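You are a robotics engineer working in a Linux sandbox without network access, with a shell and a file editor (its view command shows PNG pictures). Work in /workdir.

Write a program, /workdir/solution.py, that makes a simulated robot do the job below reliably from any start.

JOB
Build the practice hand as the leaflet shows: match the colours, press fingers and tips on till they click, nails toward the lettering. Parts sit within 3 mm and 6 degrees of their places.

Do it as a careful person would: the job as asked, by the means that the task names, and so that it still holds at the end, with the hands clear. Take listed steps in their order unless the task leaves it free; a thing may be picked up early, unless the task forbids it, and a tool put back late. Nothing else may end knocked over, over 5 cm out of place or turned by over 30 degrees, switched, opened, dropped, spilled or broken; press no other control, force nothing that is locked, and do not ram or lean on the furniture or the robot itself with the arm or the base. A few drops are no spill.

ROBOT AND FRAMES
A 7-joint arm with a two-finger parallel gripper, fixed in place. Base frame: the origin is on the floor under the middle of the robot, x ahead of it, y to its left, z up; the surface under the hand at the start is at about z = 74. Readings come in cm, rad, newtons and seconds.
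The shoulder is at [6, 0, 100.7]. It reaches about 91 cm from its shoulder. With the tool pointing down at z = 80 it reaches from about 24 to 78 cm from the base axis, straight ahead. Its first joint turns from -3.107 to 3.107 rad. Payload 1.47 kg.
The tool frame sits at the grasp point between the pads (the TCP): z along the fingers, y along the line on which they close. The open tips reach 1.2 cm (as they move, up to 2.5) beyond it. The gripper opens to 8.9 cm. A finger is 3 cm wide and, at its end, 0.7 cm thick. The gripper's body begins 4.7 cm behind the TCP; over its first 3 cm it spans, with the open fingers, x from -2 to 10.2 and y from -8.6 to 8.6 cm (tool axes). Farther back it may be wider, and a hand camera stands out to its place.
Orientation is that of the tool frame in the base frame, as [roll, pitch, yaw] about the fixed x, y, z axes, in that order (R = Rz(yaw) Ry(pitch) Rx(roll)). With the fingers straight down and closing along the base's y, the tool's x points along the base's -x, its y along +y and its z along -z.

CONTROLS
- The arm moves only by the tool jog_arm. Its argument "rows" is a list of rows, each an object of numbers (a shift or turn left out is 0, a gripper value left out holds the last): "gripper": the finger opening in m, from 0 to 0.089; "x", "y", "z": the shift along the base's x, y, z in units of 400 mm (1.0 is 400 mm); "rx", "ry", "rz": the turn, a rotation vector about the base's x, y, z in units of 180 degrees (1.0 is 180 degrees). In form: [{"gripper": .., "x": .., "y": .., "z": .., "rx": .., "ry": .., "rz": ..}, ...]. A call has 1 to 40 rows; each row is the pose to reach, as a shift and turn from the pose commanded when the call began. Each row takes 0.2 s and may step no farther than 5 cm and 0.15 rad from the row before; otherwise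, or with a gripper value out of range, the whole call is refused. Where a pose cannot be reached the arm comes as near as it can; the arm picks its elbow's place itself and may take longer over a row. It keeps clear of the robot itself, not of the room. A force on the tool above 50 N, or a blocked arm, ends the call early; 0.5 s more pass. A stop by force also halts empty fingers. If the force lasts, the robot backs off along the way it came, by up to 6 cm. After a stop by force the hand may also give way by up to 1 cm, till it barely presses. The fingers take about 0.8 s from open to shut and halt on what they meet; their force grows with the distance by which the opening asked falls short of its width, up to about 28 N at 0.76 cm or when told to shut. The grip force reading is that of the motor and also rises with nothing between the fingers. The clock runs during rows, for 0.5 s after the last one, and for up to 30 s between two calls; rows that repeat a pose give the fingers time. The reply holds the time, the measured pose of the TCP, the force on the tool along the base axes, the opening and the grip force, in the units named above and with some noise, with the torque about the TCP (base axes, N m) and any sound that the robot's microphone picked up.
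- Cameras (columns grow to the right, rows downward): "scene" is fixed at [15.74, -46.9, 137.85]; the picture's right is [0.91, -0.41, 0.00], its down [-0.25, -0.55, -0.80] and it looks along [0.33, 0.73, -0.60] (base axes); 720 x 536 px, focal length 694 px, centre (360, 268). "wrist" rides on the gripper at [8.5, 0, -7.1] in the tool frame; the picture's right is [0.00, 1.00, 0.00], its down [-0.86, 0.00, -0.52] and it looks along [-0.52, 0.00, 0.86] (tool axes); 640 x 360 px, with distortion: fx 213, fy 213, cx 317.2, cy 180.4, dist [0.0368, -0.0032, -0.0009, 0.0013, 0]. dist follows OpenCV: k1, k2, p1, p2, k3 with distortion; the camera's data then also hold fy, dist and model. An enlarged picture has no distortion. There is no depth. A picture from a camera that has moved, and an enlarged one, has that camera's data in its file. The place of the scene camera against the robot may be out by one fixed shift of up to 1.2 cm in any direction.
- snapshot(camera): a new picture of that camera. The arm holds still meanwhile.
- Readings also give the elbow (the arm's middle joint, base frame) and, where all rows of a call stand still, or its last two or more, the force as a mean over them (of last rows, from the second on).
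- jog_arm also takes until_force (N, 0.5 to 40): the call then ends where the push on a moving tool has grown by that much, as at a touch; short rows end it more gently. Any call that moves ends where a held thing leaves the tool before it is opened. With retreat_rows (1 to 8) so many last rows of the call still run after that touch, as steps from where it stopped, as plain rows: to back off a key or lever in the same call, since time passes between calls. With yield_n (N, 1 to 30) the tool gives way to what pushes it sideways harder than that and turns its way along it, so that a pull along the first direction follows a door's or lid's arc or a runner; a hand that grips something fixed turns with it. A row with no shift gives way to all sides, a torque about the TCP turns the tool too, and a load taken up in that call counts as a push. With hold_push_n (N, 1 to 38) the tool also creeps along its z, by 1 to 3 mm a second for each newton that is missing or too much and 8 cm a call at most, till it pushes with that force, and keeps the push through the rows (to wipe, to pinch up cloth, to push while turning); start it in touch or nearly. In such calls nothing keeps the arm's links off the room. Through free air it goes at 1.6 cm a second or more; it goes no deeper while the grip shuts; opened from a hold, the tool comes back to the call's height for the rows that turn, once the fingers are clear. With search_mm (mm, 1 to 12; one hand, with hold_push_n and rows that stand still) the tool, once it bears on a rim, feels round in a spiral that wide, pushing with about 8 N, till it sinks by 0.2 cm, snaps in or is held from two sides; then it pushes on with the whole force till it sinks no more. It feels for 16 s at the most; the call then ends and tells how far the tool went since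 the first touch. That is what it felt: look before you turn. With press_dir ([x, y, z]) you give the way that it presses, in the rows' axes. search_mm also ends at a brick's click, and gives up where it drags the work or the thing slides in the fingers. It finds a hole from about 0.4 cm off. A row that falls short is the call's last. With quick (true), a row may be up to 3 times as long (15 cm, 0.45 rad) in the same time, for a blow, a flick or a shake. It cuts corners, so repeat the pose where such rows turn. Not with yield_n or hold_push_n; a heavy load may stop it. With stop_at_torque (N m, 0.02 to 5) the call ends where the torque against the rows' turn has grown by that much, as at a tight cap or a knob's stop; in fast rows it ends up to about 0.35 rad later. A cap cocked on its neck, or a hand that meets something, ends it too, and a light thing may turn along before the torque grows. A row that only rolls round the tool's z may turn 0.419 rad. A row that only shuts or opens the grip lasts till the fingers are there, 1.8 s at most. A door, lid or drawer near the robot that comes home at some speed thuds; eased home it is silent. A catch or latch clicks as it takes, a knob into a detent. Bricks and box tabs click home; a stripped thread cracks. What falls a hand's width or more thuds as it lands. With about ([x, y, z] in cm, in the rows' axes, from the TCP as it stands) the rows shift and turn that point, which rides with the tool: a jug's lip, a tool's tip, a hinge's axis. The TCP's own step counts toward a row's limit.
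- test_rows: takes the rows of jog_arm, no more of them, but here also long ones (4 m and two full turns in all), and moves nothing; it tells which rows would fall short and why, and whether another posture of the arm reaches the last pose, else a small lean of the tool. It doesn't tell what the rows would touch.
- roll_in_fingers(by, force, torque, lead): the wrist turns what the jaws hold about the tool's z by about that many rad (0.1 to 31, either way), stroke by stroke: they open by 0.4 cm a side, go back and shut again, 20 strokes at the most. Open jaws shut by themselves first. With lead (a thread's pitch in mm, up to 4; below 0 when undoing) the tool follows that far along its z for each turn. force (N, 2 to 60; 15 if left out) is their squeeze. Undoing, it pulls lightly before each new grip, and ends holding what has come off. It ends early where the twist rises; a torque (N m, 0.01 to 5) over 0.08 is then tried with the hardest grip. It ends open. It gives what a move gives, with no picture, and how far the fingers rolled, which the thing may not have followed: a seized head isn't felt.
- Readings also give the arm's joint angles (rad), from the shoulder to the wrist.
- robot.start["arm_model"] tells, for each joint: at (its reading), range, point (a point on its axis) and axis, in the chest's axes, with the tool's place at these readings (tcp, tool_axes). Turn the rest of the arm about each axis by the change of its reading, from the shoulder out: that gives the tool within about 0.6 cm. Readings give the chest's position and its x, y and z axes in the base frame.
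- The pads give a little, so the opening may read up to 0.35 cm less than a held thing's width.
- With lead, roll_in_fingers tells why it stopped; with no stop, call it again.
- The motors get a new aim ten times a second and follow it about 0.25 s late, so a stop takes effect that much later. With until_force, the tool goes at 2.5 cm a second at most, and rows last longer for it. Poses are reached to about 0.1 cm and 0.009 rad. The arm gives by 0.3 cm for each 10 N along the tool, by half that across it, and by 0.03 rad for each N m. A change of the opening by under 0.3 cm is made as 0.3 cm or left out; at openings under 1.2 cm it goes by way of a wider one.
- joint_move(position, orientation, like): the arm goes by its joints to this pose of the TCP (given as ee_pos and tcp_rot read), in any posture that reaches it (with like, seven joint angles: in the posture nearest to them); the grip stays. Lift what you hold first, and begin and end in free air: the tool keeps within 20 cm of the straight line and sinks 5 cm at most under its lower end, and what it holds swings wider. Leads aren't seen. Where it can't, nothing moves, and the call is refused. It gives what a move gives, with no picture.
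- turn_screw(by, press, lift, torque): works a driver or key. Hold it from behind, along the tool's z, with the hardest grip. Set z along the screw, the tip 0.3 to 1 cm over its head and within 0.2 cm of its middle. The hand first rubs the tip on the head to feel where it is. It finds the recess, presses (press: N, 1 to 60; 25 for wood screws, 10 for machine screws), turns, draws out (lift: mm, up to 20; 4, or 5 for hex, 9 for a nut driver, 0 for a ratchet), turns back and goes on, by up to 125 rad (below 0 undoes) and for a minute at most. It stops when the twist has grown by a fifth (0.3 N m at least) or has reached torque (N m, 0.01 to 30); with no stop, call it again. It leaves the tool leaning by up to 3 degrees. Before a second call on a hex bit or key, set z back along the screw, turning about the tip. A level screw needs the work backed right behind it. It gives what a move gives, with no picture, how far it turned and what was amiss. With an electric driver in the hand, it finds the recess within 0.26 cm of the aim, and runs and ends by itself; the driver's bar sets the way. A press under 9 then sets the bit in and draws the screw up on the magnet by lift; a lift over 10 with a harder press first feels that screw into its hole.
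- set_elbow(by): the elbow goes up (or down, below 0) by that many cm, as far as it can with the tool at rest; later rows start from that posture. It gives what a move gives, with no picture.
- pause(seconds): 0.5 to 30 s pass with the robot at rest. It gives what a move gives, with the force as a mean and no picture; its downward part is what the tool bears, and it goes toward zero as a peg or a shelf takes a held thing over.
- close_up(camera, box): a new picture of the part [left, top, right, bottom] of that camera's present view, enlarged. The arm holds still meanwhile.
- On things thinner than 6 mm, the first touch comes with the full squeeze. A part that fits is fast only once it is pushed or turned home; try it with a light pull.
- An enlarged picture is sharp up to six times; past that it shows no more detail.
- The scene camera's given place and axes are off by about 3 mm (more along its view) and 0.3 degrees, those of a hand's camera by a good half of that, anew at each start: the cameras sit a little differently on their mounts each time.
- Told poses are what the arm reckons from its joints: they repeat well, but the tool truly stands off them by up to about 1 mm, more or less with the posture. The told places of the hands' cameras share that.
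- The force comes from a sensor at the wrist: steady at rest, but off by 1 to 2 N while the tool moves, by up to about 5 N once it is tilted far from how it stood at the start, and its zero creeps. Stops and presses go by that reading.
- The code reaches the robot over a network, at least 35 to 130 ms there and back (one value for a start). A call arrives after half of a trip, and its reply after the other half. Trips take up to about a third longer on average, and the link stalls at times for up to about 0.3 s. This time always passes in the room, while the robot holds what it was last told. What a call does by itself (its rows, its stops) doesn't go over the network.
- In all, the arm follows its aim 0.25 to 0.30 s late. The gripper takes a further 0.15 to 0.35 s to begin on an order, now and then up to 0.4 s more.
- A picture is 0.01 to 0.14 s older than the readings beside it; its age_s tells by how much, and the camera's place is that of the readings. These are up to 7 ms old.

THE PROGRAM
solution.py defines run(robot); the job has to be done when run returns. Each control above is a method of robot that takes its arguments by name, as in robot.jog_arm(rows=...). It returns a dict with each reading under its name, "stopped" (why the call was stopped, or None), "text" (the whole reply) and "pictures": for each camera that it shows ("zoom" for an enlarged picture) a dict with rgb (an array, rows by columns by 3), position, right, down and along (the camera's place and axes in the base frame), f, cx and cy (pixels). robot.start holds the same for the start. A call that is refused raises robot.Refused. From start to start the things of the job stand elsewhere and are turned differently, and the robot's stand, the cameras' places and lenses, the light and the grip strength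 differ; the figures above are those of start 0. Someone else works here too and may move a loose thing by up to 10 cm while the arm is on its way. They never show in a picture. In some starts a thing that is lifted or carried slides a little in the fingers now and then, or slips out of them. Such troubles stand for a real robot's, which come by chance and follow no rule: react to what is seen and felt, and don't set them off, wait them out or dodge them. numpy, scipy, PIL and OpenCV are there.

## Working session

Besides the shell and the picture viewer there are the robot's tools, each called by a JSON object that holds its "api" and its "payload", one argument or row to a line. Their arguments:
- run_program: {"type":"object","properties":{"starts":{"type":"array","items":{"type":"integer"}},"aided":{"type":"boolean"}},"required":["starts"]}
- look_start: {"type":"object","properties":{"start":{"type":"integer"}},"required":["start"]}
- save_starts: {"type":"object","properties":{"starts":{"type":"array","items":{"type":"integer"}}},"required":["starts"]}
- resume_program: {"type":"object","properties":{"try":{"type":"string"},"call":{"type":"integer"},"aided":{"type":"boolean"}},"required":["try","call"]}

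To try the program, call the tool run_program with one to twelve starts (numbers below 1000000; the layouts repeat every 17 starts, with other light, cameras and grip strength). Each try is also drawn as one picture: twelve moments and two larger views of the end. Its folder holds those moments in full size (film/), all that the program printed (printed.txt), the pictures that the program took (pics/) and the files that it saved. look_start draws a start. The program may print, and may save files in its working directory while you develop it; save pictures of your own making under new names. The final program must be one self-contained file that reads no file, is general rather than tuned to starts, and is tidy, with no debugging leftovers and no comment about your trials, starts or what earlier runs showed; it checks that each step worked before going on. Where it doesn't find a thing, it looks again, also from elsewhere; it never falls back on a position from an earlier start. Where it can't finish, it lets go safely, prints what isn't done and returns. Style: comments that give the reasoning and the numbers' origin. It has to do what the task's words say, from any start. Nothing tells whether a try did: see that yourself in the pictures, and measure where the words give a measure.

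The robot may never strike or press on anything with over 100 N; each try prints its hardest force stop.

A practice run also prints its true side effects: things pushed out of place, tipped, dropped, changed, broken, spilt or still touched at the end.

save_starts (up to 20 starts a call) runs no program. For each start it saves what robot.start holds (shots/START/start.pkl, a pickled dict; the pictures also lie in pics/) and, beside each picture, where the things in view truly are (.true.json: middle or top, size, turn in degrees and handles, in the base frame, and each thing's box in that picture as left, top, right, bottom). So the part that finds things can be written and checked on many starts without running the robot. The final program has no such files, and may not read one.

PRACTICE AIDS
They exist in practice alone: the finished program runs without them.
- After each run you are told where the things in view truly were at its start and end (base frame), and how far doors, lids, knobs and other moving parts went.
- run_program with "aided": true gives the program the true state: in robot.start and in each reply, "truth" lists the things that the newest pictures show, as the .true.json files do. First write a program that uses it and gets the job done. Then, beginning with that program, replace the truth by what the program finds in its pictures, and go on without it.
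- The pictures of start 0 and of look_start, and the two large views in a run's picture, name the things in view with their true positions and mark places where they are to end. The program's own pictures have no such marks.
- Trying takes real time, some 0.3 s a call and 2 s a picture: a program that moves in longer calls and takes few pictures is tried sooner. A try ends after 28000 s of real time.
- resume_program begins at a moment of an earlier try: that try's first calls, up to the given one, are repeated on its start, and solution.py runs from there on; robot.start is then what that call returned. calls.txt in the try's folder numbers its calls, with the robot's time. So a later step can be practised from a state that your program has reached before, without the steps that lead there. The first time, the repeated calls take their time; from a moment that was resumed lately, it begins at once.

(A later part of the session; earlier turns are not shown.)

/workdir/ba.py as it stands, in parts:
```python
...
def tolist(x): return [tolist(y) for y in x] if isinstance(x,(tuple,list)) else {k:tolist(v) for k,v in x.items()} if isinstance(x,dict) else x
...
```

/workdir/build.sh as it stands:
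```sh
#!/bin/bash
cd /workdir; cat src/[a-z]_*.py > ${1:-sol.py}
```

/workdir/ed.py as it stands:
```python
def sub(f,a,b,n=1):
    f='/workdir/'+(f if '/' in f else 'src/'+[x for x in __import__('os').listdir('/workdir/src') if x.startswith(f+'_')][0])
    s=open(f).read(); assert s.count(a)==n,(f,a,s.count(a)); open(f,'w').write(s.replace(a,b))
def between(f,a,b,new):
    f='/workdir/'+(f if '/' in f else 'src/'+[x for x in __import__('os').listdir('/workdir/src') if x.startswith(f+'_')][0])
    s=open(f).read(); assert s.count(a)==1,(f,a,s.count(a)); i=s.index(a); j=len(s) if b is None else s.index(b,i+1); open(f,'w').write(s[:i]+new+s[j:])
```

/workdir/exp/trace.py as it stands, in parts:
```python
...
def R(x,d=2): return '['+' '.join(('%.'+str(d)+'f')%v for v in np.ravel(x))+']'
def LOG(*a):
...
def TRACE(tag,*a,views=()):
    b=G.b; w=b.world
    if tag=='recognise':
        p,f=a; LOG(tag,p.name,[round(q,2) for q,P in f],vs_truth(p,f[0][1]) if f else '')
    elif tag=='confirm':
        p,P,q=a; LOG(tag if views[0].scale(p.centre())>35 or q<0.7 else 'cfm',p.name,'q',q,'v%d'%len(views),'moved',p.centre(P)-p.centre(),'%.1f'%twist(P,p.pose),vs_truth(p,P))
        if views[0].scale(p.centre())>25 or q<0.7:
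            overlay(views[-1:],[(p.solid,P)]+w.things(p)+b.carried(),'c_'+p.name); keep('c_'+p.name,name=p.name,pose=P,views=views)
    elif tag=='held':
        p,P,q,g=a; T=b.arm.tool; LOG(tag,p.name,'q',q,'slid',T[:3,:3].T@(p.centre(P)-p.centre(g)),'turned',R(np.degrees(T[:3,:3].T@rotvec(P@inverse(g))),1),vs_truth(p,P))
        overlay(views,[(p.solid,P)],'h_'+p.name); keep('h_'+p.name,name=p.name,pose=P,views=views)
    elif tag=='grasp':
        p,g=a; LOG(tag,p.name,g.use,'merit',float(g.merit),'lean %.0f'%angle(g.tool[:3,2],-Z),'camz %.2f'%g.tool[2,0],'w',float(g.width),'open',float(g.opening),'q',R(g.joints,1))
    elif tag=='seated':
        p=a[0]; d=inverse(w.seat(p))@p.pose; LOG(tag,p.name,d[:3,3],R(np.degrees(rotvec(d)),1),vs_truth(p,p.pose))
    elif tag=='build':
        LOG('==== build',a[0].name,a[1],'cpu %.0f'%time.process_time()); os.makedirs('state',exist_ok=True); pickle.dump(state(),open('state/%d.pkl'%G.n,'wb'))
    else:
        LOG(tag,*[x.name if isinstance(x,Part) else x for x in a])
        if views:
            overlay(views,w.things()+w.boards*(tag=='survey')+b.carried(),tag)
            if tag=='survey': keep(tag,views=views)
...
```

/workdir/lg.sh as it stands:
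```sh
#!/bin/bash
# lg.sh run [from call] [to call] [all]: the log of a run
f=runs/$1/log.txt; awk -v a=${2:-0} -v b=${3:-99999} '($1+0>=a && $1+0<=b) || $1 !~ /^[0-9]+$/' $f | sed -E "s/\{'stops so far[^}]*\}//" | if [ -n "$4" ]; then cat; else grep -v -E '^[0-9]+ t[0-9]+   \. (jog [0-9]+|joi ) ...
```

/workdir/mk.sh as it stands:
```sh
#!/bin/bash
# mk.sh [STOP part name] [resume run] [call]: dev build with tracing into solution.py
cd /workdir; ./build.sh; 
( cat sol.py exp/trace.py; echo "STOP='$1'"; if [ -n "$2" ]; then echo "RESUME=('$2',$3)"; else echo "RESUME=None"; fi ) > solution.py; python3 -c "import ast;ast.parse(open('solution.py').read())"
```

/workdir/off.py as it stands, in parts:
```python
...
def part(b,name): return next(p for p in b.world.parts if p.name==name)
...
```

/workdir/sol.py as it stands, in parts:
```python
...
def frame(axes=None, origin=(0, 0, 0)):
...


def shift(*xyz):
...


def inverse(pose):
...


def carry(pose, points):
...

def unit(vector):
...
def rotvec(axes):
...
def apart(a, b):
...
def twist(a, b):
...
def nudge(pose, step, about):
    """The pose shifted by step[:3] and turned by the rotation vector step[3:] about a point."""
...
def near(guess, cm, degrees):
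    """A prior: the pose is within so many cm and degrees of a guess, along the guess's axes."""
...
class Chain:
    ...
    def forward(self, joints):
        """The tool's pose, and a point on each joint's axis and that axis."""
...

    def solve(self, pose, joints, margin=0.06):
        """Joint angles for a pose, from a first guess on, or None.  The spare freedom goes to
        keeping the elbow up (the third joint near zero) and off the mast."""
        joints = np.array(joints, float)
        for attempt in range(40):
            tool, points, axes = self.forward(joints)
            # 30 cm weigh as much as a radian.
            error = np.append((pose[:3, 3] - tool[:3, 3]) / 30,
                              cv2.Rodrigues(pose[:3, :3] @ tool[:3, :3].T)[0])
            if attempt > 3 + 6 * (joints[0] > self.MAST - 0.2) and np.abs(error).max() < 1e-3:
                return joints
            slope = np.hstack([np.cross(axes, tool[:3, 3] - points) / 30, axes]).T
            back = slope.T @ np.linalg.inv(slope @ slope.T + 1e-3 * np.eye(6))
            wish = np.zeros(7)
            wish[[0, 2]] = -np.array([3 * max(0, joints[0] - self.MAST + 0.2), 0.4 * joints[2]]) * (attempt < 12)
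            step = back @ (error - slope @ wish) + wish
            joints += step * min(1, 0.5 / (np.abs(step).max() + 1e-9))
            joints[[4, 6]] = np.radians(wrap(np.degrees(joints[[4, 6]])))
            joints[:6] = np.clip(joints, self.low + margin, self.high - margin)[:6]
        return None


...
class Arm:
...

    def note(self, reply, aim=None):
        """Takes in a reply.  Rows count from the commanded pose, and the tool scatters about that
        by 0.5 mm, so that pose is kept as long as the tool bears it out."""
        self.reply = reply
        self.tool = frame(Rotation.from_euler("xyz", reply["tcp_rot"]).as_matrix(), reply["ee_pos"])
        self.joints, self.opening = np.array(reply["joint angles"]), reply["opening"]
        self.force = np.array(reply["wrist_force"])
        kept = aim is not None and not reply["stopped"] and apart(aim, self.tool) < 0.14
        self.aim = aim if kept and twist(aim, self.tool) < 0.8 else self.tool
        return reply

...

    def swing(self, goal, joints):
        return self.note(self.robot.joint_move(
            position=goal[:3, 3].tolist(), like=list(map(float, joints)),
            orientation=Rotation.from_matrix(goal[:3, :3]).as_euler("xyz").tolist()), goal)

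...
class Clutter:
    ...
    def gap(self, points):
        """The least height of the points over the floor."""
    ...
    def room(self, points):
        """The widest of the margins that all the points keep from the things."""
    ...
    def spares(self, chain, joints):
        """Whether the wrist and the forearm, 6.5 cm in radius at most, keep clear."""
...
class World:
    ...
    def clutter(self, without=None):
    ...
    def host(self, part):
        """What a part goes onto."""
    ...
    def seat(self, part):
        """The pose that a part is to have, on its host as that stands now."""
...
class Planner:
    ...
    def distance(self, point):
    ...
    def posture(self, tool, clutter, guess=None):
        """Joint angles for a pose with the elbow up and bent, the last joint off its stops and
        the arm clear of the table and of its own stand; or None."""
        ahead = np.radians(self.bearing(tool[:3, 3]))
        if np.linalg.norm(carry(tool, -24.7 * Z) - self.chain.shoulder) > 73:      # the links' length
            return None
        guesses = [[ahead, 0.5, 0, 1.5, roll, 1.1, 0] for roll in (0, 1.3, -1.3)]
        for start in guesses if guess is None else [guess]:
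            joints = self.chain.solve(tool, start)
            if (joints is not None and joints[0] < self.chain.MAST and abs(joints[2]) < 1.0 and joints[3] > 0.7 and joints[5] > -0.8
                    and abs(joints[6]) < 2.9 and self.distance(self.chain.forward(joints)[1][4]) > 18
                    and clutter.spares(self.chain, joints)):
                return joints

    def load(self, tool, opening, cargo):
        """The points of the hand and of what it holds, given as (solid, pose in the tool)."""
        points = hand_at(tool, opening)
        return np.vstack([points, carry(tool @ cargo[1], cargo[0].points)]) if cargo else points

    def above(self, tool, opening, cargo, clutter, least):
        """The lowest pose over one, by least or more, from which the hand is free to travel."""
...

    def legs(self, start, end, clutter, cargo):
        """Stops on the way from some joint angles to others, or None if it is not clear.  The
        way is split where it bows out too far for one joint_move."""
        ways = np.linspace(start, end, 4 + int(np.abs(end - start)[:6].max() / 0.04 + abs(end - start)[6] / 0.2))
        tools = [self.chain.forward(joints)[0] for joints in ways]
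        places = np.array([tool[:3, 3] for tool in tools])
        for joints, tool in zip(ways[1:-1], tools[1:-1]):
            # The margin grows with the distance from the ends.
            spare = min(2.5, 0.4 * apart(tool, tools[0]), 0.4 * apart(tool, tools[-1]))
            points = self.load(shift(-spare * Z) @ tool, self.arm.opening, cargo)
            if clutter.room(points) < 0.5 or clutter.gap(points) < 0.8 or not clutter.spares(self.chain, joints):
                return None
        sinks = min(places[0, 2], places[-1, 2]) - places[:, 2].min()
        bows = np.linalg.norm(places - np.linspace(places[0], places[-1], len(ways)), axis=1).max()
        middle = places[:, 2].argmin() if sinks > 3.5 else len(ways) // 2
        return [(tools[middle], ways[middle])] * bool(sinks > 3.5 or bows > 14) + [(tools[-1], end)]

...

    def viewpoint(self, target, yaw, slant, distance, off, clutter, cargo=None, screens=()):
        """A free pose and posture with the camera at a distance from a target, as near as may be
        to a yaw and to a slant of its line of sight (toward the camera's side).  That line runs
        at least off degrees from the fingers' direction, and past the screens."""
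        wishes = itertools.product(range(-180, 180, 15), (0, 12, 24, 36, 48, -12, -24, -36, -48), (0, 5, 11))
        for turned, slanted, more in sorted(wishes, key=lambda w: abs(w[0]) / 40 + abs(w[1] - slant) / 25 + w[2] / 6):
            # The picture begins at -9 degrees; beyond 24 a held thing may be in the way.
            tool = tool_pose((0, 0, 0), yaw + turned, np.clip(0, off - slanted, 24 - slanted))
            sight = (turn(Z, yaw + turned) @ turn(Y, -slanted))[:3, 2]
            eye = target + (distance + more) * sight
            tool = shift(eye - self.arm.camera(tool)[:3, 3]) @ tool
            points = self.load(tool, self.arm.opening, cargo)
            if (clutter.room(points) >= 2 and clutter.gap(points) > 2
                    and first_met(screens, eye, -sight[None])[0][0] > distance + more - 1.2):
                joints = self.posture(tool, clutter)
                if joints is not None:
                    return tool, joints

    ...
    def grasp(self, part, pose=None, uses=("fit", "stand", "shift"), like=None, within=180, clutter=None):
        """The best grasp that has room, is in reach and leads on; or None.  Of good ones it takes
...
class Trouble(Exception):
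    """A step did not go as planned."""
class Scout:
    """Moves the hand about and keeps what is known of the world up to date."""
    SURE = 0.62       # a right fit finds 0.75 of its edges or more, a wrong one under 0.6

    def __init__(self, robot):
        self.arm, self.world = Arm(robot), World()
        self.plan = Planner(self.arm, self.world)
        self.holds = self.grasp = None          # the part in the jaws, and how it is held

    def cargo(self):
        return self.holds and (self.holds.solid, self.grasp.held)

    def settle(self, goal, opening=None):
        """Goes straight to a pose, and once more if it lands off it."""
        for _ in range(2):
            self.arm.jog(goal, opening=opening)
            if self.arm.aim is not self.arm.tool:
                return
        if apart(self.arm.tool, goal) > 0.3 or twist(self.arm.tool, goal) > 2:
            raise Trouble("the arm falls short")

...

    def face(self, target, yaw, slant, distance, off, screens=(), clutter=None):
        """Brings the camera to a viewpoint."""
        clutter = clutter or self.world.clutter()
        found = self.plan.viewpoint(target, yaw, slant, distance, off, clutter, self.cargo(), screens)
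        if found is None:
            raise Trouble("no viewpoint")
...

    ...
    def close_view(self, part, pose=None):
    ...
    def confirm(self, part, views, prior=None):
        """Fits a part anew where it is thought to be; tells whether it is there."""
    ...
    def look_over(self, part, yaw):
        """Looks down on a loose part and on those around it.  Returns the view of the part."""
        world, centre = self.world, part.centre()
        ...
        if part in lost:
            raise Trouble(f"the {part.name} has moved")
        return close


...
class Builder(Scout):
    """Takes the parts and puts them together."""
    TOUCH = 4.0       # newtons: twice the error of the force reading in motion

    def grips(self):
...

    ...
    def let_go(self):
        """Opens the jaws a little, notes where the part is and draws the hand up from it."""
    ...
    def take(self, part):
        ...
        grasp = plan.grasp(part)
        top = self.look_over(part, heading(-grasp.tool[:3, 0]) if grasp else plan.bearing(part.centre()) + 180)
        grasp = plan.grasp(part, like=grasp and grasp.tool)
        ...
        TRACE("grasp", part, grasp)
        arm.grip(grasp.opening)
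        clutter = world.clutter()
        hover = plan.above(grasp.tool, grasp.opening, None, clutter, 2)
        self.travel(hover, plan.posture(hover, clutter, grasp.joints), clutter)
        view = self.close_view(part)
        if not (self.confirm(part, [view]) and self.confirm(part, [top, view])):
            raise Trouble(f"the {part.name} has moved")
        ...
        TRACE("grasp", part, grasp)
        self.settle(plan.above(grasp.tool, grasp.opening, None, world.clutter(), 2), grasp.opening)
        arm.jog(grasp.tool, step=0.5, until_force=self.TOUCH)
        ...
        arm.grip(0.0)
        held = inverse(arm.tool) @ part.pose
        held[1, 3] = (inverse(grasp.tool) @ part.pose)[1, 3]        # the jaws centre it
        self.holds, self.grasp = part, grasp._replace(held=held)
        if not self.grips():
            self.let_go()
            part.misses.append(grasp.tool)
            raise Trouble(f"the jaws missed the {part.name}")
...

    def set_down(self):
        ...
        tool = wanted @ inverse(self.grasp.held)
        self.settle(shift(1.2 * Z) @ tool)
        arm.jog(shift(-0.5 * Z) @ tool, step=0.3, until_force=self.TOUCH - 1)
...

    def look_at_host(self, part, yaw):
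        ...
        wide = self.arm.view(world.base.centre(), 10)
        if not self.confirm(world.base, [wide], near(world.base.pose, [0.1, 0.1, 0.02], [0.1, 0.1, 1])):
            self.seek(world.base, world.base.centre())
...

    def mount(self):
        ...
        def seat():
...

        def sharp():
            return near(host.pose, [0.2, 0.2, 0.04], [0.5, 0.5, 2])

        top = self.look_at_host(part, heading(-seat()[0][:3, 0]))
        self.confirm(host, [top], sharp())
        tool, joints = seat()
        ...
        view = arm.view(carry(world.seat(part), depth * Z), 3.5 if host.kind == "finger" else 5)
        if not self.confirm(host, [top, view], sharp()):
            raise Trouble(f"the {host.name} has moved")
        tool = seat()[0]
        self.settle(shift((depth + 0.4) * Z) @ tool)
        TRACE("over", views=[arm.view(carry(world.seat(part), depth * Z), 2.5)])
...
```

```bash
cd /workdir; python3 - <<'EOF'
from ed import *
between('h','    def legs(','    def viewpoint(','''    def leg(self, start, end, clutter, cargo, opening):
        """The tool's poses, a row apart, while the joints turn evenly from one (pose, joint
        angles) to another; or None if that way is not clear."""
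        change = end[1] - start[1]
        shares = np.linspace(0, 1, 4 + int(np.abs(change[:6]).max() / 0.04 + abs(change[6]) / 0.2))
        errors = [pose[:3, 3] - self.chain.forward(joints)[0][:3, 3] for pose, joints in (start, end)]

        def at(share):
            error = (1 - share) * errors[0] + share * errors[1]
            return shift(error) @ self.chain.forward(start[1] + share * change)[0]

        tools = [at(share) for share in shares]
        for share, tool in zip(shares[1:-1], tools[1:-1]):
            # The margin grows with the distance from the ends.
            spare = min(2.0, 0.4 * apart(tool, start[0]), 0.4 * apart(tool, end[0]))
            points = self.load(shift(-spare * Z) @ tool, opening, cargo)
            if (clutter.room(points) < 0.5 or clutter.gap(points) < 0.8
                    or not clutter.spares(self.chain, start[1] + share * change)):
                return None
        rows = np.cumsum([0] + [max(apart(a, b) / 4.0, twist(a, b) / 7) for a, b in zip(tools, tools[1:])])
        marks = np.linspace(0, rows[-1], int(rows[-1]) + 2)[1:-1]
        # The arm lags and would cut the corner at the end: it gets a row to catch up.
        return [at(share) for share in np.interp(marks, rows, shares)] + [end[0]] * 2

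    def route(self, goal, joints, clutter, cargo, opening):
        """The poses of a clear way to a goal, as low as it may be: up, across and down."""
        ends = ((self.arm.aim, self.arm.joints), (goal, joints))
        for height in min(self.arm.tool[2, 3], goal[2, 3]) + np.array([0, 4, 8, 12, 17, 23, 30, 38]):
            stops = [ends[0]]
            for tool, angles in ends:
                rise = height - tool[2, 3]
                inward = unit((self.chain.shoulder - tool[:3, 3]) * [1, 1, 0])
                for back in (0, 0.3 * rise, 0.7 * rise) * bool(rise > 1):
                    raised = shift(rise * Z + back * inward) @ tool
                    there = self.chain.solve(raised, angles)
                    if there is not None and abs(there[6] - angles[6]) < 1 and self.chain.easy(there, 0.1):
                        stops.append((raised, there))
                        break
            stops.append(ends[1])
            poses = []
            for start, end in zip(stops, stops[1:]):
                leg = self.leg(start, end, clutter, cargo, opening)
                if leg is None:
                    break
                poses += leg
            else:
                return poses[:-1]

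''')
between('h','        guesses = [[ahead','    def load(','''        guesses = [[ahead, 0.5, 0, 1.5, roll, 1.1, 0] for roll in (0, 1.5, -1.5)]
        for start in guesses if guess is None else [guess]:
            joints = self.chain.solve(tool, start)
            if (joints is not None and self.chain.easy(joints) and clutter.spares(self.chain, joints)
                    and self.distance(self.chain.forward(joints)[1][4]) > 18):
                return joints

''')
sub('h','''        """Joint angles for a pose with the elbow up and bent, the last joint off its stops and
        the arm clear of the table and of its own stand; or None."""''','''        """Easy joint angles for a pose, with the arm clear of the table and of its own stand;
        or None."""''')
sub('e','''    def solve(self''','''    def easy(self, joints, slack=0.0):
        """Whether the elbow is up and bent, the wrist bent the usual way and all joints are off
        their stops.  Between such postures the arm moves without flips."""
        return (joints[0] < self.MAST + slack and abs(joints[2]) < 1.0 and joints[3] > 0.7 - slack
                and abs(joints[4]) < 2.6 and joints[5] > 0.25 - slack and abs(joints[6]) < 2.85 + slack)

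    def solve(self''')
between('f','    def note(self','    def swing(','''    def note(self, reply, aim=None, pressing=False):
        """Takes in a reply.  Rows count from the commanded pose, the aim, and the tool scatters
        about that by 0.5 mm; so the aim is kept as long as the tool bears it out."""
        self.reply = reply
        self.tool = frame(Rotation.from_euler("xyz", reply["tcp_rot"]).as_matrix(), reply["ee_pos"])
        self.joints, self.opening = np.array(reply["joint angles"]), reply["opening"]
        self.force = np.array(reply["wrist_force"])
        self.arrived = aim is not None and not reply["stopped"] and (
            pressing or apart(aim, self.tool) < 0.14 and twist(aim, self.tool) < 0.8)
        self.aim = aim if self.arrived else self.tool

    def jog(self, *stops, opening=None, step=4.8, pressing=False, **options):
        """Straight moves from stop to stop, in rows of so many cm at most."""
        poses = []
        for start, end in zip((self.aim, *stops), stops):
            move = np.append(end[:3, 3] - start[:3, 3], rotvec(end @ inverse(start)))
            count = int(max(np.linalg.norm(move[:3]) / step, np.linalg.norm(move[3:]) / 0.145)) + 1
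            poses += [nudge(start, move * (i + 1) / count, start[:3, 3]) for i in range(count)]
        grip = {} if opening is None else dict(gripper=float(np.clip(opening / 100, 0, 0.089)))
        while poses:
            moves = [np.append((pose[:3, 3] - self.aim[:3, 3]) / 40, rotvec(pose @ inverse(self.aim)) / np.pi)
                     for pose in poses[:40]]
            # A rotation vector flips at half a turn: end the call before that.
            moves = list(itertools.takewhile(lambda move: np.linalg.norm(move[3:]) < 0.95, moves))
            rows = [dict(zip(("x", "y", "z", "rx", "ry", "rz"), move.tolist()), **grip) for move in moves]
            aim, poses = poses[len(rows) - 1], poses[len(rows):]
            self.note(self.robot.jog_arm(rows=rows, **options), aim, pressing or bool(poses))
            if self.reply["stopped"]:
                return

    def grip(self, opening):
        self.jog(self.aim, opening=opening)

''')
sub('f','        return self.note(self.robot.joint_move(','        self.note(self.robot.joint_move(')
between('i','    def settle(','    def face(','''    def approach(self, goal, opening=None):
        """Goes straight to a pose near things, and stops at a touch."""
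        self.arm.jog(goal, opening=opening, step=0.5, until_force=self.TOUCH + 1)
        if self.arm.reply["stopped"] or apart(self.arm.tool, goal) > 0.3:
            raise Trouble(self.arm.reply["stopped"] or "the arm falls short")

    def rise(self, clutter, least=0):
        """Goes straight up till the hand is free to travel."""
        goal = self.plan.above(self.arm.aim, self.arm.opening, self.cargo(), clutter, least)
        if apart(goal, self.arm.aim) > 0.1:
            self.arm.jog(goal, step=2.0)

    def travel(self, goal, joints, clutter, opening=None):
        arm = self.arm
        self.rise(clutter)
        widest = max(arm.opening, opening or 0)
        poses = None if joints is None else self.plan.route(goal, joints, clutter, self.cargo(), widest)
        if poses is None:
            raise Trouble("no clear way")
        arm.jog(*poses, opening=opening)
        TRACE("travelled", len(poses), joints, arm.joints - joints)
        if arm.reply["stopped"] or apart(arm.tool, goal) > 0.5 or twist(arm.tool, goal) > 3:
            raise Trouble(arm.reply["stopped"] or "the arm falls short")

''')
sub('i','''    SURE = 0.62 ''','''    TOUCH = 4.0       # newtons: twice the error of the force reading in motion
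    SURE = 0.62 ''')
sub('j','''    TOUCH = 4.0       # newtons: twice the error of the force reading in motion
''','')
sub('j','''        arm.grip(grasp.opening)
''','')
sub('j','''plan.posture(hover, clutter, grasp.joints), clutter)
        view = self.close_view(part)
        if not (self.confirm(part, [view]) and self.confirm(part, [top, view])):''','''plan.posture(hover, clutter, grasp.joints), clutter, grasp.opening)
        if not self.confirm(part, [self.close_view(part)], near(part.pose, 0.08, 2)):''')
sub('j','        top = self.look_over(','        self.look_over(')
sub('j','self.settle(plan.above(grasp.tool, grasp.opening, None, world.clutter(), 2), grasp.opening)','arm.jog(plan.above(grasp.tool, grasp.opening, None, world.clutter(), 2), opening=grasp.opening)')
sub('j','''        held = inverse(arm.tool) @ part.pose
        held[1, 3] = (inverse(grasp.tool) @ part.pose)[1, 3]        # the jaws centre it
''','''        held = inverse(arm.tool) @ grasp.tool @ grasp.held
        held[1, 3] = grasp.held[1, 3]           # the jaws centre it
''')
sub('j','self.settle(shift(1.2 * Z) @ tool)','arm.jog(shift(1.2 * Z) @ tool)')
sub('j','[0.1, 0.1, 0.02], [0.1, 0.1, 1]','0.15, [0.1, 0.1, 1]')
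sub('j','near(host.pose, [0.2, 0.2, 0.04], [0.5, 0.5, 2])','near(host.pose, cm, [0.4, 0.4, 1])')
sub('j','def sharp():','def sharp(cm):')
sub('j','[top], sharp())','[top], sharp([0.2, 0.2, 0.05]))')
sub('j','[top, view], sharp())','[view], sharp(0.06))')
between('j','        self.settle(shift((depth','        self.let_go()\n        part.pose = world.seat','''        self.approach(shift((depth + 0.4) * Z) @ tool)
        TRACE("over", views=[arm.view(carry(world.seat(part), depth * Z), 2.5)])
        arm.jog(shift(-0.2 * Z) @ tool, step=0.3, until_force=self.TOUCH + 1)
        TRACE("slid", arm.tool[:3, 3] - tool[:3, 3])
        if arm.tool[2, 3] - tool[2, 3] > depth - 0.3:
            arm.jog(arm.aim, arm.aim, hold_push_n=10, search_mm=3, press_dir=[0, 0, -1])
            TRACE("searched", arm.tool[:3, 3] - tool[:3, 3])
        if part.kind in ("finger", "tip"):
            start = arm.aim
            for deeper in (0.3, 0.6, 0.9, 1.15, 1.3):
                arm.jog(frame(start[:3, :3], [*start[:2, 3], tool[2, 3] - deeper]), step=0.15, pressing=True)
                TRACE("pushed", deeper, arm.tool[:3, 3] - tool[:3, 3], arm.force)
                if "click" in arm.reply["text"]:
                    TRACE("text", arm.reply["text"][-300:])
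                    break
            arm.jog(arm.tool, step=0.5, pressing=True)
''')
sub('i','''        """Looks down on a loose part and on those around it.  Returns the view of the part."""''','''        """Looks down on a loose part and on those around it."""''')
sub('i','''has moved")
        return close''','''has moved")''')
sub('exp/trace.py',"    else:\n        LOG(tag,","    elif tag=='travelled':\n        LOG('cfm' if abs(a[2]).max()<0.3 else '',tag,a[0],R(a[1],1),R(a[2],1))\n    else:\n        LOG(tag,")
EOF
./mk.sh "green finger"
```

```text
(no output)
```

{"api": "run_program", "payload": {
  "starts": [0,9],
  "aided": true
}}

```text
start 0: the program ran to its end; ended at 55 s after 64 calls; force stops 0; side effects: none; picture: runs/014_start0/film.png
truly, at the start (base frame, cm): hand base middle [44.6, 25.9, 76.7], turned -130.0 degrees; wrist ring middle [55.6, 42.6, 75.5], turned 13.0 degrees; plastic palm middle [54.2, 54.1, 79.8], turned -83.0 degrees; plastic thumb middle [52.5, 1.3, 75.8], turned -45.0 degrees; red nailed fingertip middle [48.2, -0.4, 75.7], turned 47.0 degrees; orange pegged finger middle [39.0, 1.1, 75.7], turned 152.0 degrees; orange nailed fingertip middle [49.1, -5.4, 75.6], turned -12.0 degrees; green pegged finger middle [54.8, 7.4, 75.7], turned -150.0 degrees; green nailed fingertip middle [50.5, -11.1, 74.9], turned 48.0 degrees; blue pegged finger middle [55.8, -3.0, 77.7], turned -90.0 degrees; blue nailed fingertip middle [42.8, 11.9, 75.6], turned 88.0 degrees; purple pegged finger middle [50.8, 6.0, 76.7], turned -90.0 degrees; purple nailed fingertip middle [55.1, -13.2, 74.7], turned 38.0 degrees; parts board middle [48.0, 47.5, 75.2], turned -90.0 degrees
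truly, at the end (base frame, cm): hand base middle [44.6, 25.9, 76.7], turned -130.0 degrees; wrist ring middle [55.6, 42.6, 75.5], turned 13.0 degrees; plastic palm middle [54.2, 54.1, 79.8], turned -83.0 degrees; plastic thumb middle [52.5, 1.3, 75.8], turned -45.0 degrees; red nailed fingertip middle [48.2, -0.4, 75.7], turned 47.0 degrees; orange pegged finger middle [39.0, 1.1, 75.7], turned 152.0 degrees; orange nailed fingertip middle [49.1, -5.4, 75.6], turned -12.0 degrees; green pegged finger middle [54.8, 7.4, 75.7], turned -150.0 degrees; green nailed fingertip middle [50.5, -11.1, 74.9], turned 48.0 degrees; blue pegged finger middle [55.8, -3.0, 77.7], turned -90.0 degrees; blue nailed fingertip middle [42.8, 11.9, 75.6], turned 88.0 degrees; purple pegged finger middle [50.8, 6.0, 76.7], turned -90.0 degrees; purple nailed fingertip middle [55.1, -13.2, 74.7], turned 38.0 degrees; parts board middle [48.0, 47.5, 75.2], turned -90.0 degrees; practice hand leaflet middle [74.7, 16.5, 87.3], turned -83.0 degrees; purple towel middle [71.8, 76.4, 76.3], its own corners [[63.9, 82.8, 74.3], [71.2, 71.1, 74.2], [82.8, 70.7, 74.3], [68.3, 84.6, 75.1]], 25% lying open
no clear way
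no clear way
no clear way
no clear way
no clear way
no clear way
no clear way
no clear way
Traceback (most recent call last):
  File "solution.py", line 1876, in run
    try: _run(spy)
         ~~~~^^^^^
  File "solution.py", line 1768, in run
    builder.build(part)
    ~~~~~~~~~~~~~^^^^^^
  File "solution.py", line 1863, in _build
    if not part.built: _bb(s,part)
                       ~~~^^^^^^^^
  File "solution.py", line 1761, in build
    raise Trouble(f"the {part.name} is not built in")
<run_path>.Trouble: the ring is not built in

start 9: the program ran to its end; ended at 320 s after 274 calls; force stops 0; side effects: none; picture: runs/014_start9/film.png
truly, at the start (base frame, cm): hand base middle [10.4, 55.2, 76.7], turned -26.0 degrees; wrist ring middle [-6.2, 73.3, 75.5], turned 51.0 degrees; plastic palm middle [11.3, 73.3, 79.8], turned 125.0 degrees; plastic thumb middle [48.2, 36.8, 75.0], turned 143.0 degrees; red nailed fingertip middle [25.1, 37.7, 75.7], turned -51.0 degrees; orange pegged finger middle [45.9, 39.6, 74.9], turned -22.0 degrees; orange nailed fingertip middle [39.2, 32.5, 74.8], turned 174.0 degrees; green pegged finger middle [27.8, 47.7, 75.7], turned 86.0 degrees; green nailed fingertip middle [38.7, 38.7, 75.6], turned 74.0 degrees; blue pegged finger middle [37.0, 27.4, 74.9], turned 44.0 degrees; blue nailed fingertip middle [14.6, 35.4, 74.8], turned 73.0 degrees; purple pegged finger middle [42.3, 32.4, 74.8], turned -110.0 degrees; purple nailed fingertip middle [33.4, 43.6, 75.5], turned 104.0 degrees; parts board middle [0.4, 74.6, 75.2], turned -45.0 degrees; parts board middle [31.8, 43.1, 74.8], turned -45.0 degrees
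truly, at the end (base frame, cm): hand base middle [10.4, 55.2, 76.7], turned -26.0 degrees; wrist ring middle [10.4, 55.2, 76.5], turned -25.0 degrees; plastic palm middle [9.2, 55.8, 82.2], turned -26.0 degrees; plastic thumb middle [4.9, 57.9, 84.6], turned 74.0 degrees; red nailed fingertip middle [24.4, 55.5, 74.9], turned 57.0 degrees; orange pegged finger middle [45.9, 39.6, 74.9], turned -22.0 degrees; orange nailed fingertip middle [39.2, 32.5, 74.8], turned 174.0 degrees; green pegged finger middle [27.8, 47.7, 75.7], turned 86.0 degrees; green nailed fingertip middle [38.7, 38.8, 75.7], turned 75.0 degrees; blue pegged finger middle [37.0, 27.4, 74.9], turned 44.0 degrees; blue nailed fingertip middle [14.6, 35.4, 74.8], turned 73.0 degrees; purple pegged finger middle [42.3, 32.4, 74.8], turned -110.0 degrees; purple nailed fingertip middle [33.4, 43.7, 75.6], turned 105.0 degrees; parts board middle [31.8, 43.1, 74.8], turned -45.0 degrees; practice hand leaflet middle [40.1, 74.3, 87.3], turned -42.0 degrees; parts board middle [0.4, 74.6, 75.2], turned -45.0 degrees
Traceback (most recent call last):
  File "solution.py", line 1876, in run
    try: _run(spy)
         ~~~~^^^^^
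  File "solution.py", line 1768, in run
    builder.build(part)
    ~~~~~~~~~~~~~^^^^^^
  File "solution.py", line 1863, in _build
    if not part.built: _bb(s,part)
                       ~~~^^^^^^^^
  File "solution.py", line 1761, in build
    raise Trouble(f"the {part.name} is not built in")
<run_path>.Trouble: the red tip is not built in
```

```bash
cd /workdir; ./lg.sh 014_start0 0 50 | grep -v recognise | tail -12; ./lg.sh 014_start9 85 215 | cut -c1-160
```

```text
40 t41 PRINT no clear way
40 t41 ==== build ring 2 cpu 12
44 t43 confirm ring q 1.00 v1 moved [-0.03 0.00 -0.03] 0.1 T(0) d[-0.08 -0.16 -0.10] tilt 1/0 yaw -167/13
44 t43 grasp ring fit merit -0.74 lean 31 camz -0.51 w 4.40 open 4.96 q [0.7 0.7 0.0 1.8 -1.0 0.3 -1.7]
44 t43 PRINT no clear way
44 t43 ==== build ring 3 cpu 13
48 t46 confirm ring q 1.00 v1 moved [0.01 -0.00 -0.00] 0.0 T(0) d[-0.07 -0.16 -0.10] tilt 1/0 yaw -167/13
48 t46 grasp ring fit merit -0.74 lean 31 camz -0.51 w 4.40 open 4.96 q [0.7 0.7 0.0 1.8 -1.0 0.3 -1.7]
48 t46 PRINT no clear way
48 t46 ==== build ring 4 cpu 14
<run_path>.Trouble: the ring is not built in

85 t100  travelled 18 [0.9 -0.4 0.0 2.2 0.0 0.9 -0.0] [0.7 -0.1 -0.6 -0.0 -0.3 0.1 0.3]
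90 t100 recognise green tip [0.97, 0.87, 0.6, 0.46] T(0) d[0.02 -0.03 -1.17] tilt 91/92 yaw 78/74
90 t100 grasp red finger stand merit -0.91 lean 29 camz -0.49 w 2.14 open 3.33 q [0.9 0.6 0.0 1.9 -0.8 0.8 -1.1]
91 t105  travelled 16 [0.9 0.5 0.0 1.9 -0.7 0.9 -1.1] [0.5 0.1 -0.5 0.0 0.4 -0.1 -0.2]
92 t105 confirm red finger q 1.00 v1 moved [-0.07 -0.07 0.05] 0.5 T(0) d[0.05 -0.08 -0.04] tilt 94/94 yaw 53/143
92 t105 grasp red finger stand merit 0.01 lean 29 camz -0.48 w 2.14 open 3.33 q [0.9 0.6 0.0 1.9 -0.7 0.8 -1.1]
94 t108   . jog 7 {'until_force': 4.0} [47.75 37.15 76.93] F [0.3 -0.3 0.3] o 3.35 0.00  
97 t110 held red finger q 0.91 slid [0.04 -0.06 0.02] turned [1.2 -0.1 0.3] T(0) d[0.01 0.00 -0.08] tilt 94/94 yaw 52/141
98 t116  travelled 25 [0.4 0.6 0.1 1.9 0.8 1.4 -2.7] [0.3 0.0 -0.3 -0.0 0.1 0.1 -0.1]
99 t116 held red finger q 0.81 slid [-0.07 -0.07 -0.08] turned [1.0 -0.3 -0.6] T(0) d[-0.12 -0.10 -0.18] tilt 0/1 yaw 61/-38
101 t119   . jog 6 {'until_force': 3.0} [33.66 32.31 77.15] F [-0.1 -1.2 0.5] o 2.12 27.50 stopped in row 6: FORCE 
101 t119 set down [0.03 0.01 -0.06]
103 t122 ==== build red finger 1 cpu 15
107 t127 confirm red finger q 1.00 v1 moved [0.32 -0.08 -0.22] 1.1 T(0) d[0.05 0.09 0.01] tilt 0/0 yaw 61/-41
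107 t127 grasp red finger fit merit -0.38 lean 0 camz -0.00 w 2.14 open 3.33 q [0.9 0.2 -0.0 2.4 0.0 0.5 0.1]
109 t129 confirm red finger q 1.00 v1 moved [-0.00 0.02 -0.02] 0.9 T(0) d[0.05 0.11 -0.00] tilt 1/0 yaw 61/-41
109 t129 grasp red finger fit merit -0.38 lean 1 camz -0.02 w 2.14 open 3.33 q [0.9 0.2 -0.0 2.4 0.0 0.5 0.1]
111 t132   . jog 7 {'until_force': 4.0} [32.42 33.38 77.48] F [0.2 -0.3 0.0] o 3.16 0.10  
114 t134 held red finger q 0.76 slid [-0.04 0.01 0.04] turned [-0.0 -0.1 -0.1] T(0) d[0.03 0.05 -0.11] tilt 1/0 yaw -134/-41
119 t141 held red finger q 0.49 slid [-0.04 -0.09 -0.04] turned [-1.7 0.2 0.6] T(0) d[-0.03 0.01 -0.05] tilt 2/1 yaw -27/75
119 t141 held red finger q 0.54 slid [-0.01 -0.13 -0.06] turned [-0.2 0.8 11.7] T(0) d[-0.07 -0.00 -0.03] tilt 1/1 yaw -38/75
121 t144   . jog 8 {'until_force': 5.0} [4.66 57.92 86.86] F [-0.1 -0.6 0.2] o 2.12 28.00  
122 t144 over
123 t146   . jog 6 {'until_force': 5.0} [4.53 57.93 85.71] F [-1.4 1.0 1.1] o 2.12 27.60 stopped in row 6: FORCE 
123 t146 slid [-0.11 0.01 0.25]
124 t147 pushed 0.30 [-0.19 0.15 0.14] [-2.30 0.70 6.20]
125 t148 pushed 0.60 [-0.26 0.23 0.03] [-3.40 1.60 8.50]
126 t150 pushed 0.90 [-0.35 0.31 -0.02] [-4.50 1.30 11.40]
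127 t151 pushed 1.15 [-0.36 0.34 -0.05] [-4.60 1.00 14.20]
128 t152 pushed 1.30 [-0.35 0.38 -0.13] [-4.40 0.50 15.20]
132 t155 confirm red finger q 0.83 v1 moved [-0.02 -0.03 0.11] 1.6 T(0) d[-0.02 -0.13 -0.24] tilt 1/0 yaw -25/74
132 t155 seated red finger [-0.01 -0.06 0.11] [-0.8 0.1 1.4] T(0) d[-0.02 -0.13 -0.24] tilt 1/0 yaw -25/74
132 t155 ==== build red tip 0 cpu 16
137 t162 confirm red tip q 0.96 v1 moved [-0.05 0.05 -0.05] 1.7 T(0) d[-0.04 0.01 -0.14] tilt 91/93 yaw -46/-49
137 t162 grasp red tip shift merit -4.12 lean 1 camz 0.02 w 2.12 open 3.32 q [1.1 0.2 -0.0 2.5 -0.0 0.5 0.3]
139 t165 confirm red tip q 0.93 v1 moved [-0.02 0.01 0.04] 0.5 T(0) d[-0.06 0.02 -0.10] tilt 92/93 yaw -48/-49
139 t165 grasp red tip shift merit -4.11 lean 2 camz 0.03 w 2.12 open 3.32 q [1.1 0.2 -0.0 2.5 -0.0 0.5 0.3]
141 t168   . jog 6 {'until_force': 4.0} [24.59 37.28 77.44] F [0.3 -0.5 0.2] o 3.40 0.20  
144 t172 held red tip q 0.75 slid [0.06 -0.02 0.04] turned [-0.6 0.1 -0.0] T(0) d[0.01 0.05 -0.08] tilt 92/94 yaw -48/-59
146 t176 held red tip q 0.70 slid [-0.12 -0.04 -0.10] turned [0.2 0.6 -0.3] T(0) d[0.02 -0.09 -0.26] tilt 91/95 yaw 15/-4
146 t176 held red tip q 0.90 slid [-0.03 -0.09 -0.24] turned [1.6 3.1 1.1] T(0) d[-0.06 -0.03 -0.12] tilt 93/95 yaw 7/-4
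148 t179   . jog 6 {'until_force': 3.0} [24.36 54.84 76.65] F [0.5 -0.2 0.5] o 2.04 27.40 stopped in row 6: FORCE 
148 t179 set down [0.01 0.05 0.04]
150 t181 ==== build red tip 1 cpu 19
155 t187 confirm red tip q 0.96 v1 moved [0.35 0.05 -0.14] 3.7 T(0) d[0.09 -0.07 -0.11] tilt 91/92 yaw 13/11
155 t187 grasp red tip stand merit -0.22 lean 26 camz -0.44 w 2.12 open 3.32 q [1.3 0.5 -0.0 2.0 1.0 0.3 1.6]
157 t190 confirm red tip q 0.89 v1 moved [-0.02 -0.00 -0.03] 0.7 T(0) d[0.07 -0.07 -0.14] tilt 92/92 yaw 12/11
157 t190 grasp red tip shift merit -3.19 lean 14 camz -0.24 w 2.12 open 3.32 q [1.4 0.6 -0.2 1.9 0.5 0.5 2.1]
159 t194   . jog 7 {'until_force': 4.0} [24.14 56.32 76.89] F [0.6 -0.6 0.0] o 3.12 0.10  
162 t196 held red tip q 0.68 slid [-0.03 -0.00 -0.03] turned [0.8 0.2 0.3] T(0) d[0.01 -0.00 -0.05] tilt 92/92 yaw 11/9
162 t196 held red tip q 0.68 slid [-0.03 -0.00 -0.03] turned [1.0 0.3 0.3] T(0) d[0.01 -0.00 -0.04] tilt 91/92 yaw 12/9
164 t197 held red tip q 0.75 slid [0.04 -0.01 0.02] turned [0.5 -0.1 0.3] T(0) d[0.06 -0.04 -0.10] tilt 90/90 yaw 15/13
164 t197 held red tip q 0.73 slid [0.06 -0.01 -0.00] turned [0.8 0.1 0.2] T(0) d[0.06 -0.07 -0.08] tilt 90/90 yaw 16/13
166 t200   . jog 6 {'until_force': 3.0} [24.01 56.61 76.88] F [0.3 -0.7 0.3] o 2.08 27.90 stopped in row 6: FORCE 
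166 t200 set down [-0.02 0.08 -0.11]
168 t203 ==== build red tip 2 cpu 21
172 t204 confirm red tip q 0.97 v1 moved [0.07 -0.05 -0.09] 2.4 T(0) d[0.11 -0.10 -0.20] tilt 91/93 yaw 11/8
172 t204 grasp red tip shift merit -3.00 lean 1 camz -0.02 w 2.12 open 3.32 q [1.4 0.7 -0.2 1.7 0.2 0.8 2.4]
174 t206 confirm red tip q 0.97 v1 moved [-0.04 -0.01 0.04] 0.6 T(0) d[0.06 -0.11 -0.16] tilt 92/93 yaw 10/8
174 t206 grasp red tip shift merit -2.93 lean 2 camz -0.03 w 2.12 open 3.32 q [1.4 0.7 -0.2 1.7 0.2 0.8 2.4]
176 t209   . jog 7 {'until_force': 4.0} [23.97 56.72 76.59] F [0.4 -0.9 0.0] o 3.12 0.10  
179 t212 held red tip q 0.84 slid [0.01 -0.01 -0.00] turned [1.9 -0.1 -0.5] T(0) d[0.10 -0.03 -0.08] tilt 92/92 yaw 10/7
181 t213 held red tip q 0.83 slid [-0.00 0.02 -0.00] turned [1.0 -0.3 0.4] T(0) d[0.07 -0.12 -0.06] tilt 90/91 yaw 29/27
183 t216   . jog 6 {'until_force': 3.0} [23.75 56.62 76.66] F [0.2 -1.0 0.3] o 2.04 27.60 stopped in row 6: FORCE 
183 t216 set down [-0.03 -0.06 -0.11]
185 t218 ==== build red tip 3 cpu 22
189 t220 confirm red tip q 0.97 v1 moved [0.12 0.02 -0.08] 2.5 T(0) d[0.11 -0.08 -0.19] tilt 91/93 yaw 24/22
189 t220 grasp red tip shift merit -2.99 lean 1 camz -0.02 w 2.12 open 3.32 q [1.5 0.7 -0.2 1.7 0.2 0.8 2.2]
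191 t222 confirm red tip q 0.96 v1 moved [-0.03 -0.00 0.05] 1.0 T(0) d[0.09 -0.08 -0.14] tilt 92/93 yaw 23/22
191 t222 grasp red tip shift merit -2.92 lean 2 camz -0.03 w 2.12 open 3.32 q [1.5 0.7 -0.2 1.7 0.2 0.8 2.2]
193 t225   . jog 7 {'until_force': 4.0} [23.82 56.65 76.67] F [0.2 -0.7 0.1] o 3.12 0.00  
196 t227 held red tip q 0.77 slid [0.01 0.03 0.01] turned [-0.5 -0.3 0.7] T(0) d[0.11 -0.04 -0.10] tilt 92/92 yaw 22/21
198 t229 held red tip q 0.81 slid [0.04 -0.02 0.02] turned [-0.6 -0.3 -0.3] T(0) d[0.12 -0.06 -0.13] tilt 91/91 yaw 27/26
200 t232   . jog 6 {'until_force': 3.0} [23.64 56.64 76.64] F [0.2 -1.0 0.7] o 2.08 28.00 stopped in row 6: FORCE 
200 t232 set down [-0.01 0.01 -0.12]
202 t234 ==== build red tip 4 cpu 23
204 t241  travelled 26 [1.0 0.3 0.1 2.1 0.3 0.7 -1.1] [-0.3 0.0 0.3 0.0 -0.1 -0.0 0.1]
207 t241 confirm red tip q 0.95 v1 moved [-0.07 0.00 -0.01] 1.8 T(0) d[0.01 -0.07 -0.14] tilt 91/93 yaw 24/20
207 t241 grasp red tip shift merit -2.90 lean 1 camz 0.01 w 2.12 open 3.32 q [1.2 0.7 0.1 1.7 -0.1 0.8 -0.7]
209 t243 confirm red tip q 0.92 v1 moved [0.00 0.05 0.04] 0.2 T(0) d[0.01 -0.02 -0.10] tilt 91/93 yaw 24/20
209 t243 grasp red tip shift merit -2.89 lean 1 camz 0.02 w 2.12 open 3.32 q [1.2 0.7 0.1 1.7 -0.1 0.8 -0.7]
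211 t246   . jog 7 {'until_force': 4.0} [23.69 56.59 76.66] F [0.1 -0.8 -0.1] o 3.44 0.10  
214 t248 held red tip q 0.77 slid [0.03 -0.11 0.02] turned [0.2 -0.2 0.9] T(0) d[-0.02 0.06 -0.09] tilt 91/92 yaw 24/19
<run_path>.Trouble: the red tip is not built in
```

```bash
cd /workdir; ls; wc -l src/*.py
```

```text
ba.py
build.sh
dev.py
ed.py
exp
lg.sh
meas.py
mk.sh
mont.py
off.py
pics
runs
shots
sol.py
solution.py
src
start0
t.py
t1.py
t10.py
t11.py
t2.py
t3.py
t4.py
t5.py
t6.py
t7.py
t8.py
t9.py
view
   83 src/a_head.py
  203 src/b_shapes.py
  243 src/c_vision.py
  252 src/d_find.py
   55 src/e_arm.py
  100 src/f_robot.py
  146 src/g_room.py
  306 src/h_plan.py
  193 src/i_scout.py
  187 src/j_build.py
 1768 total
```

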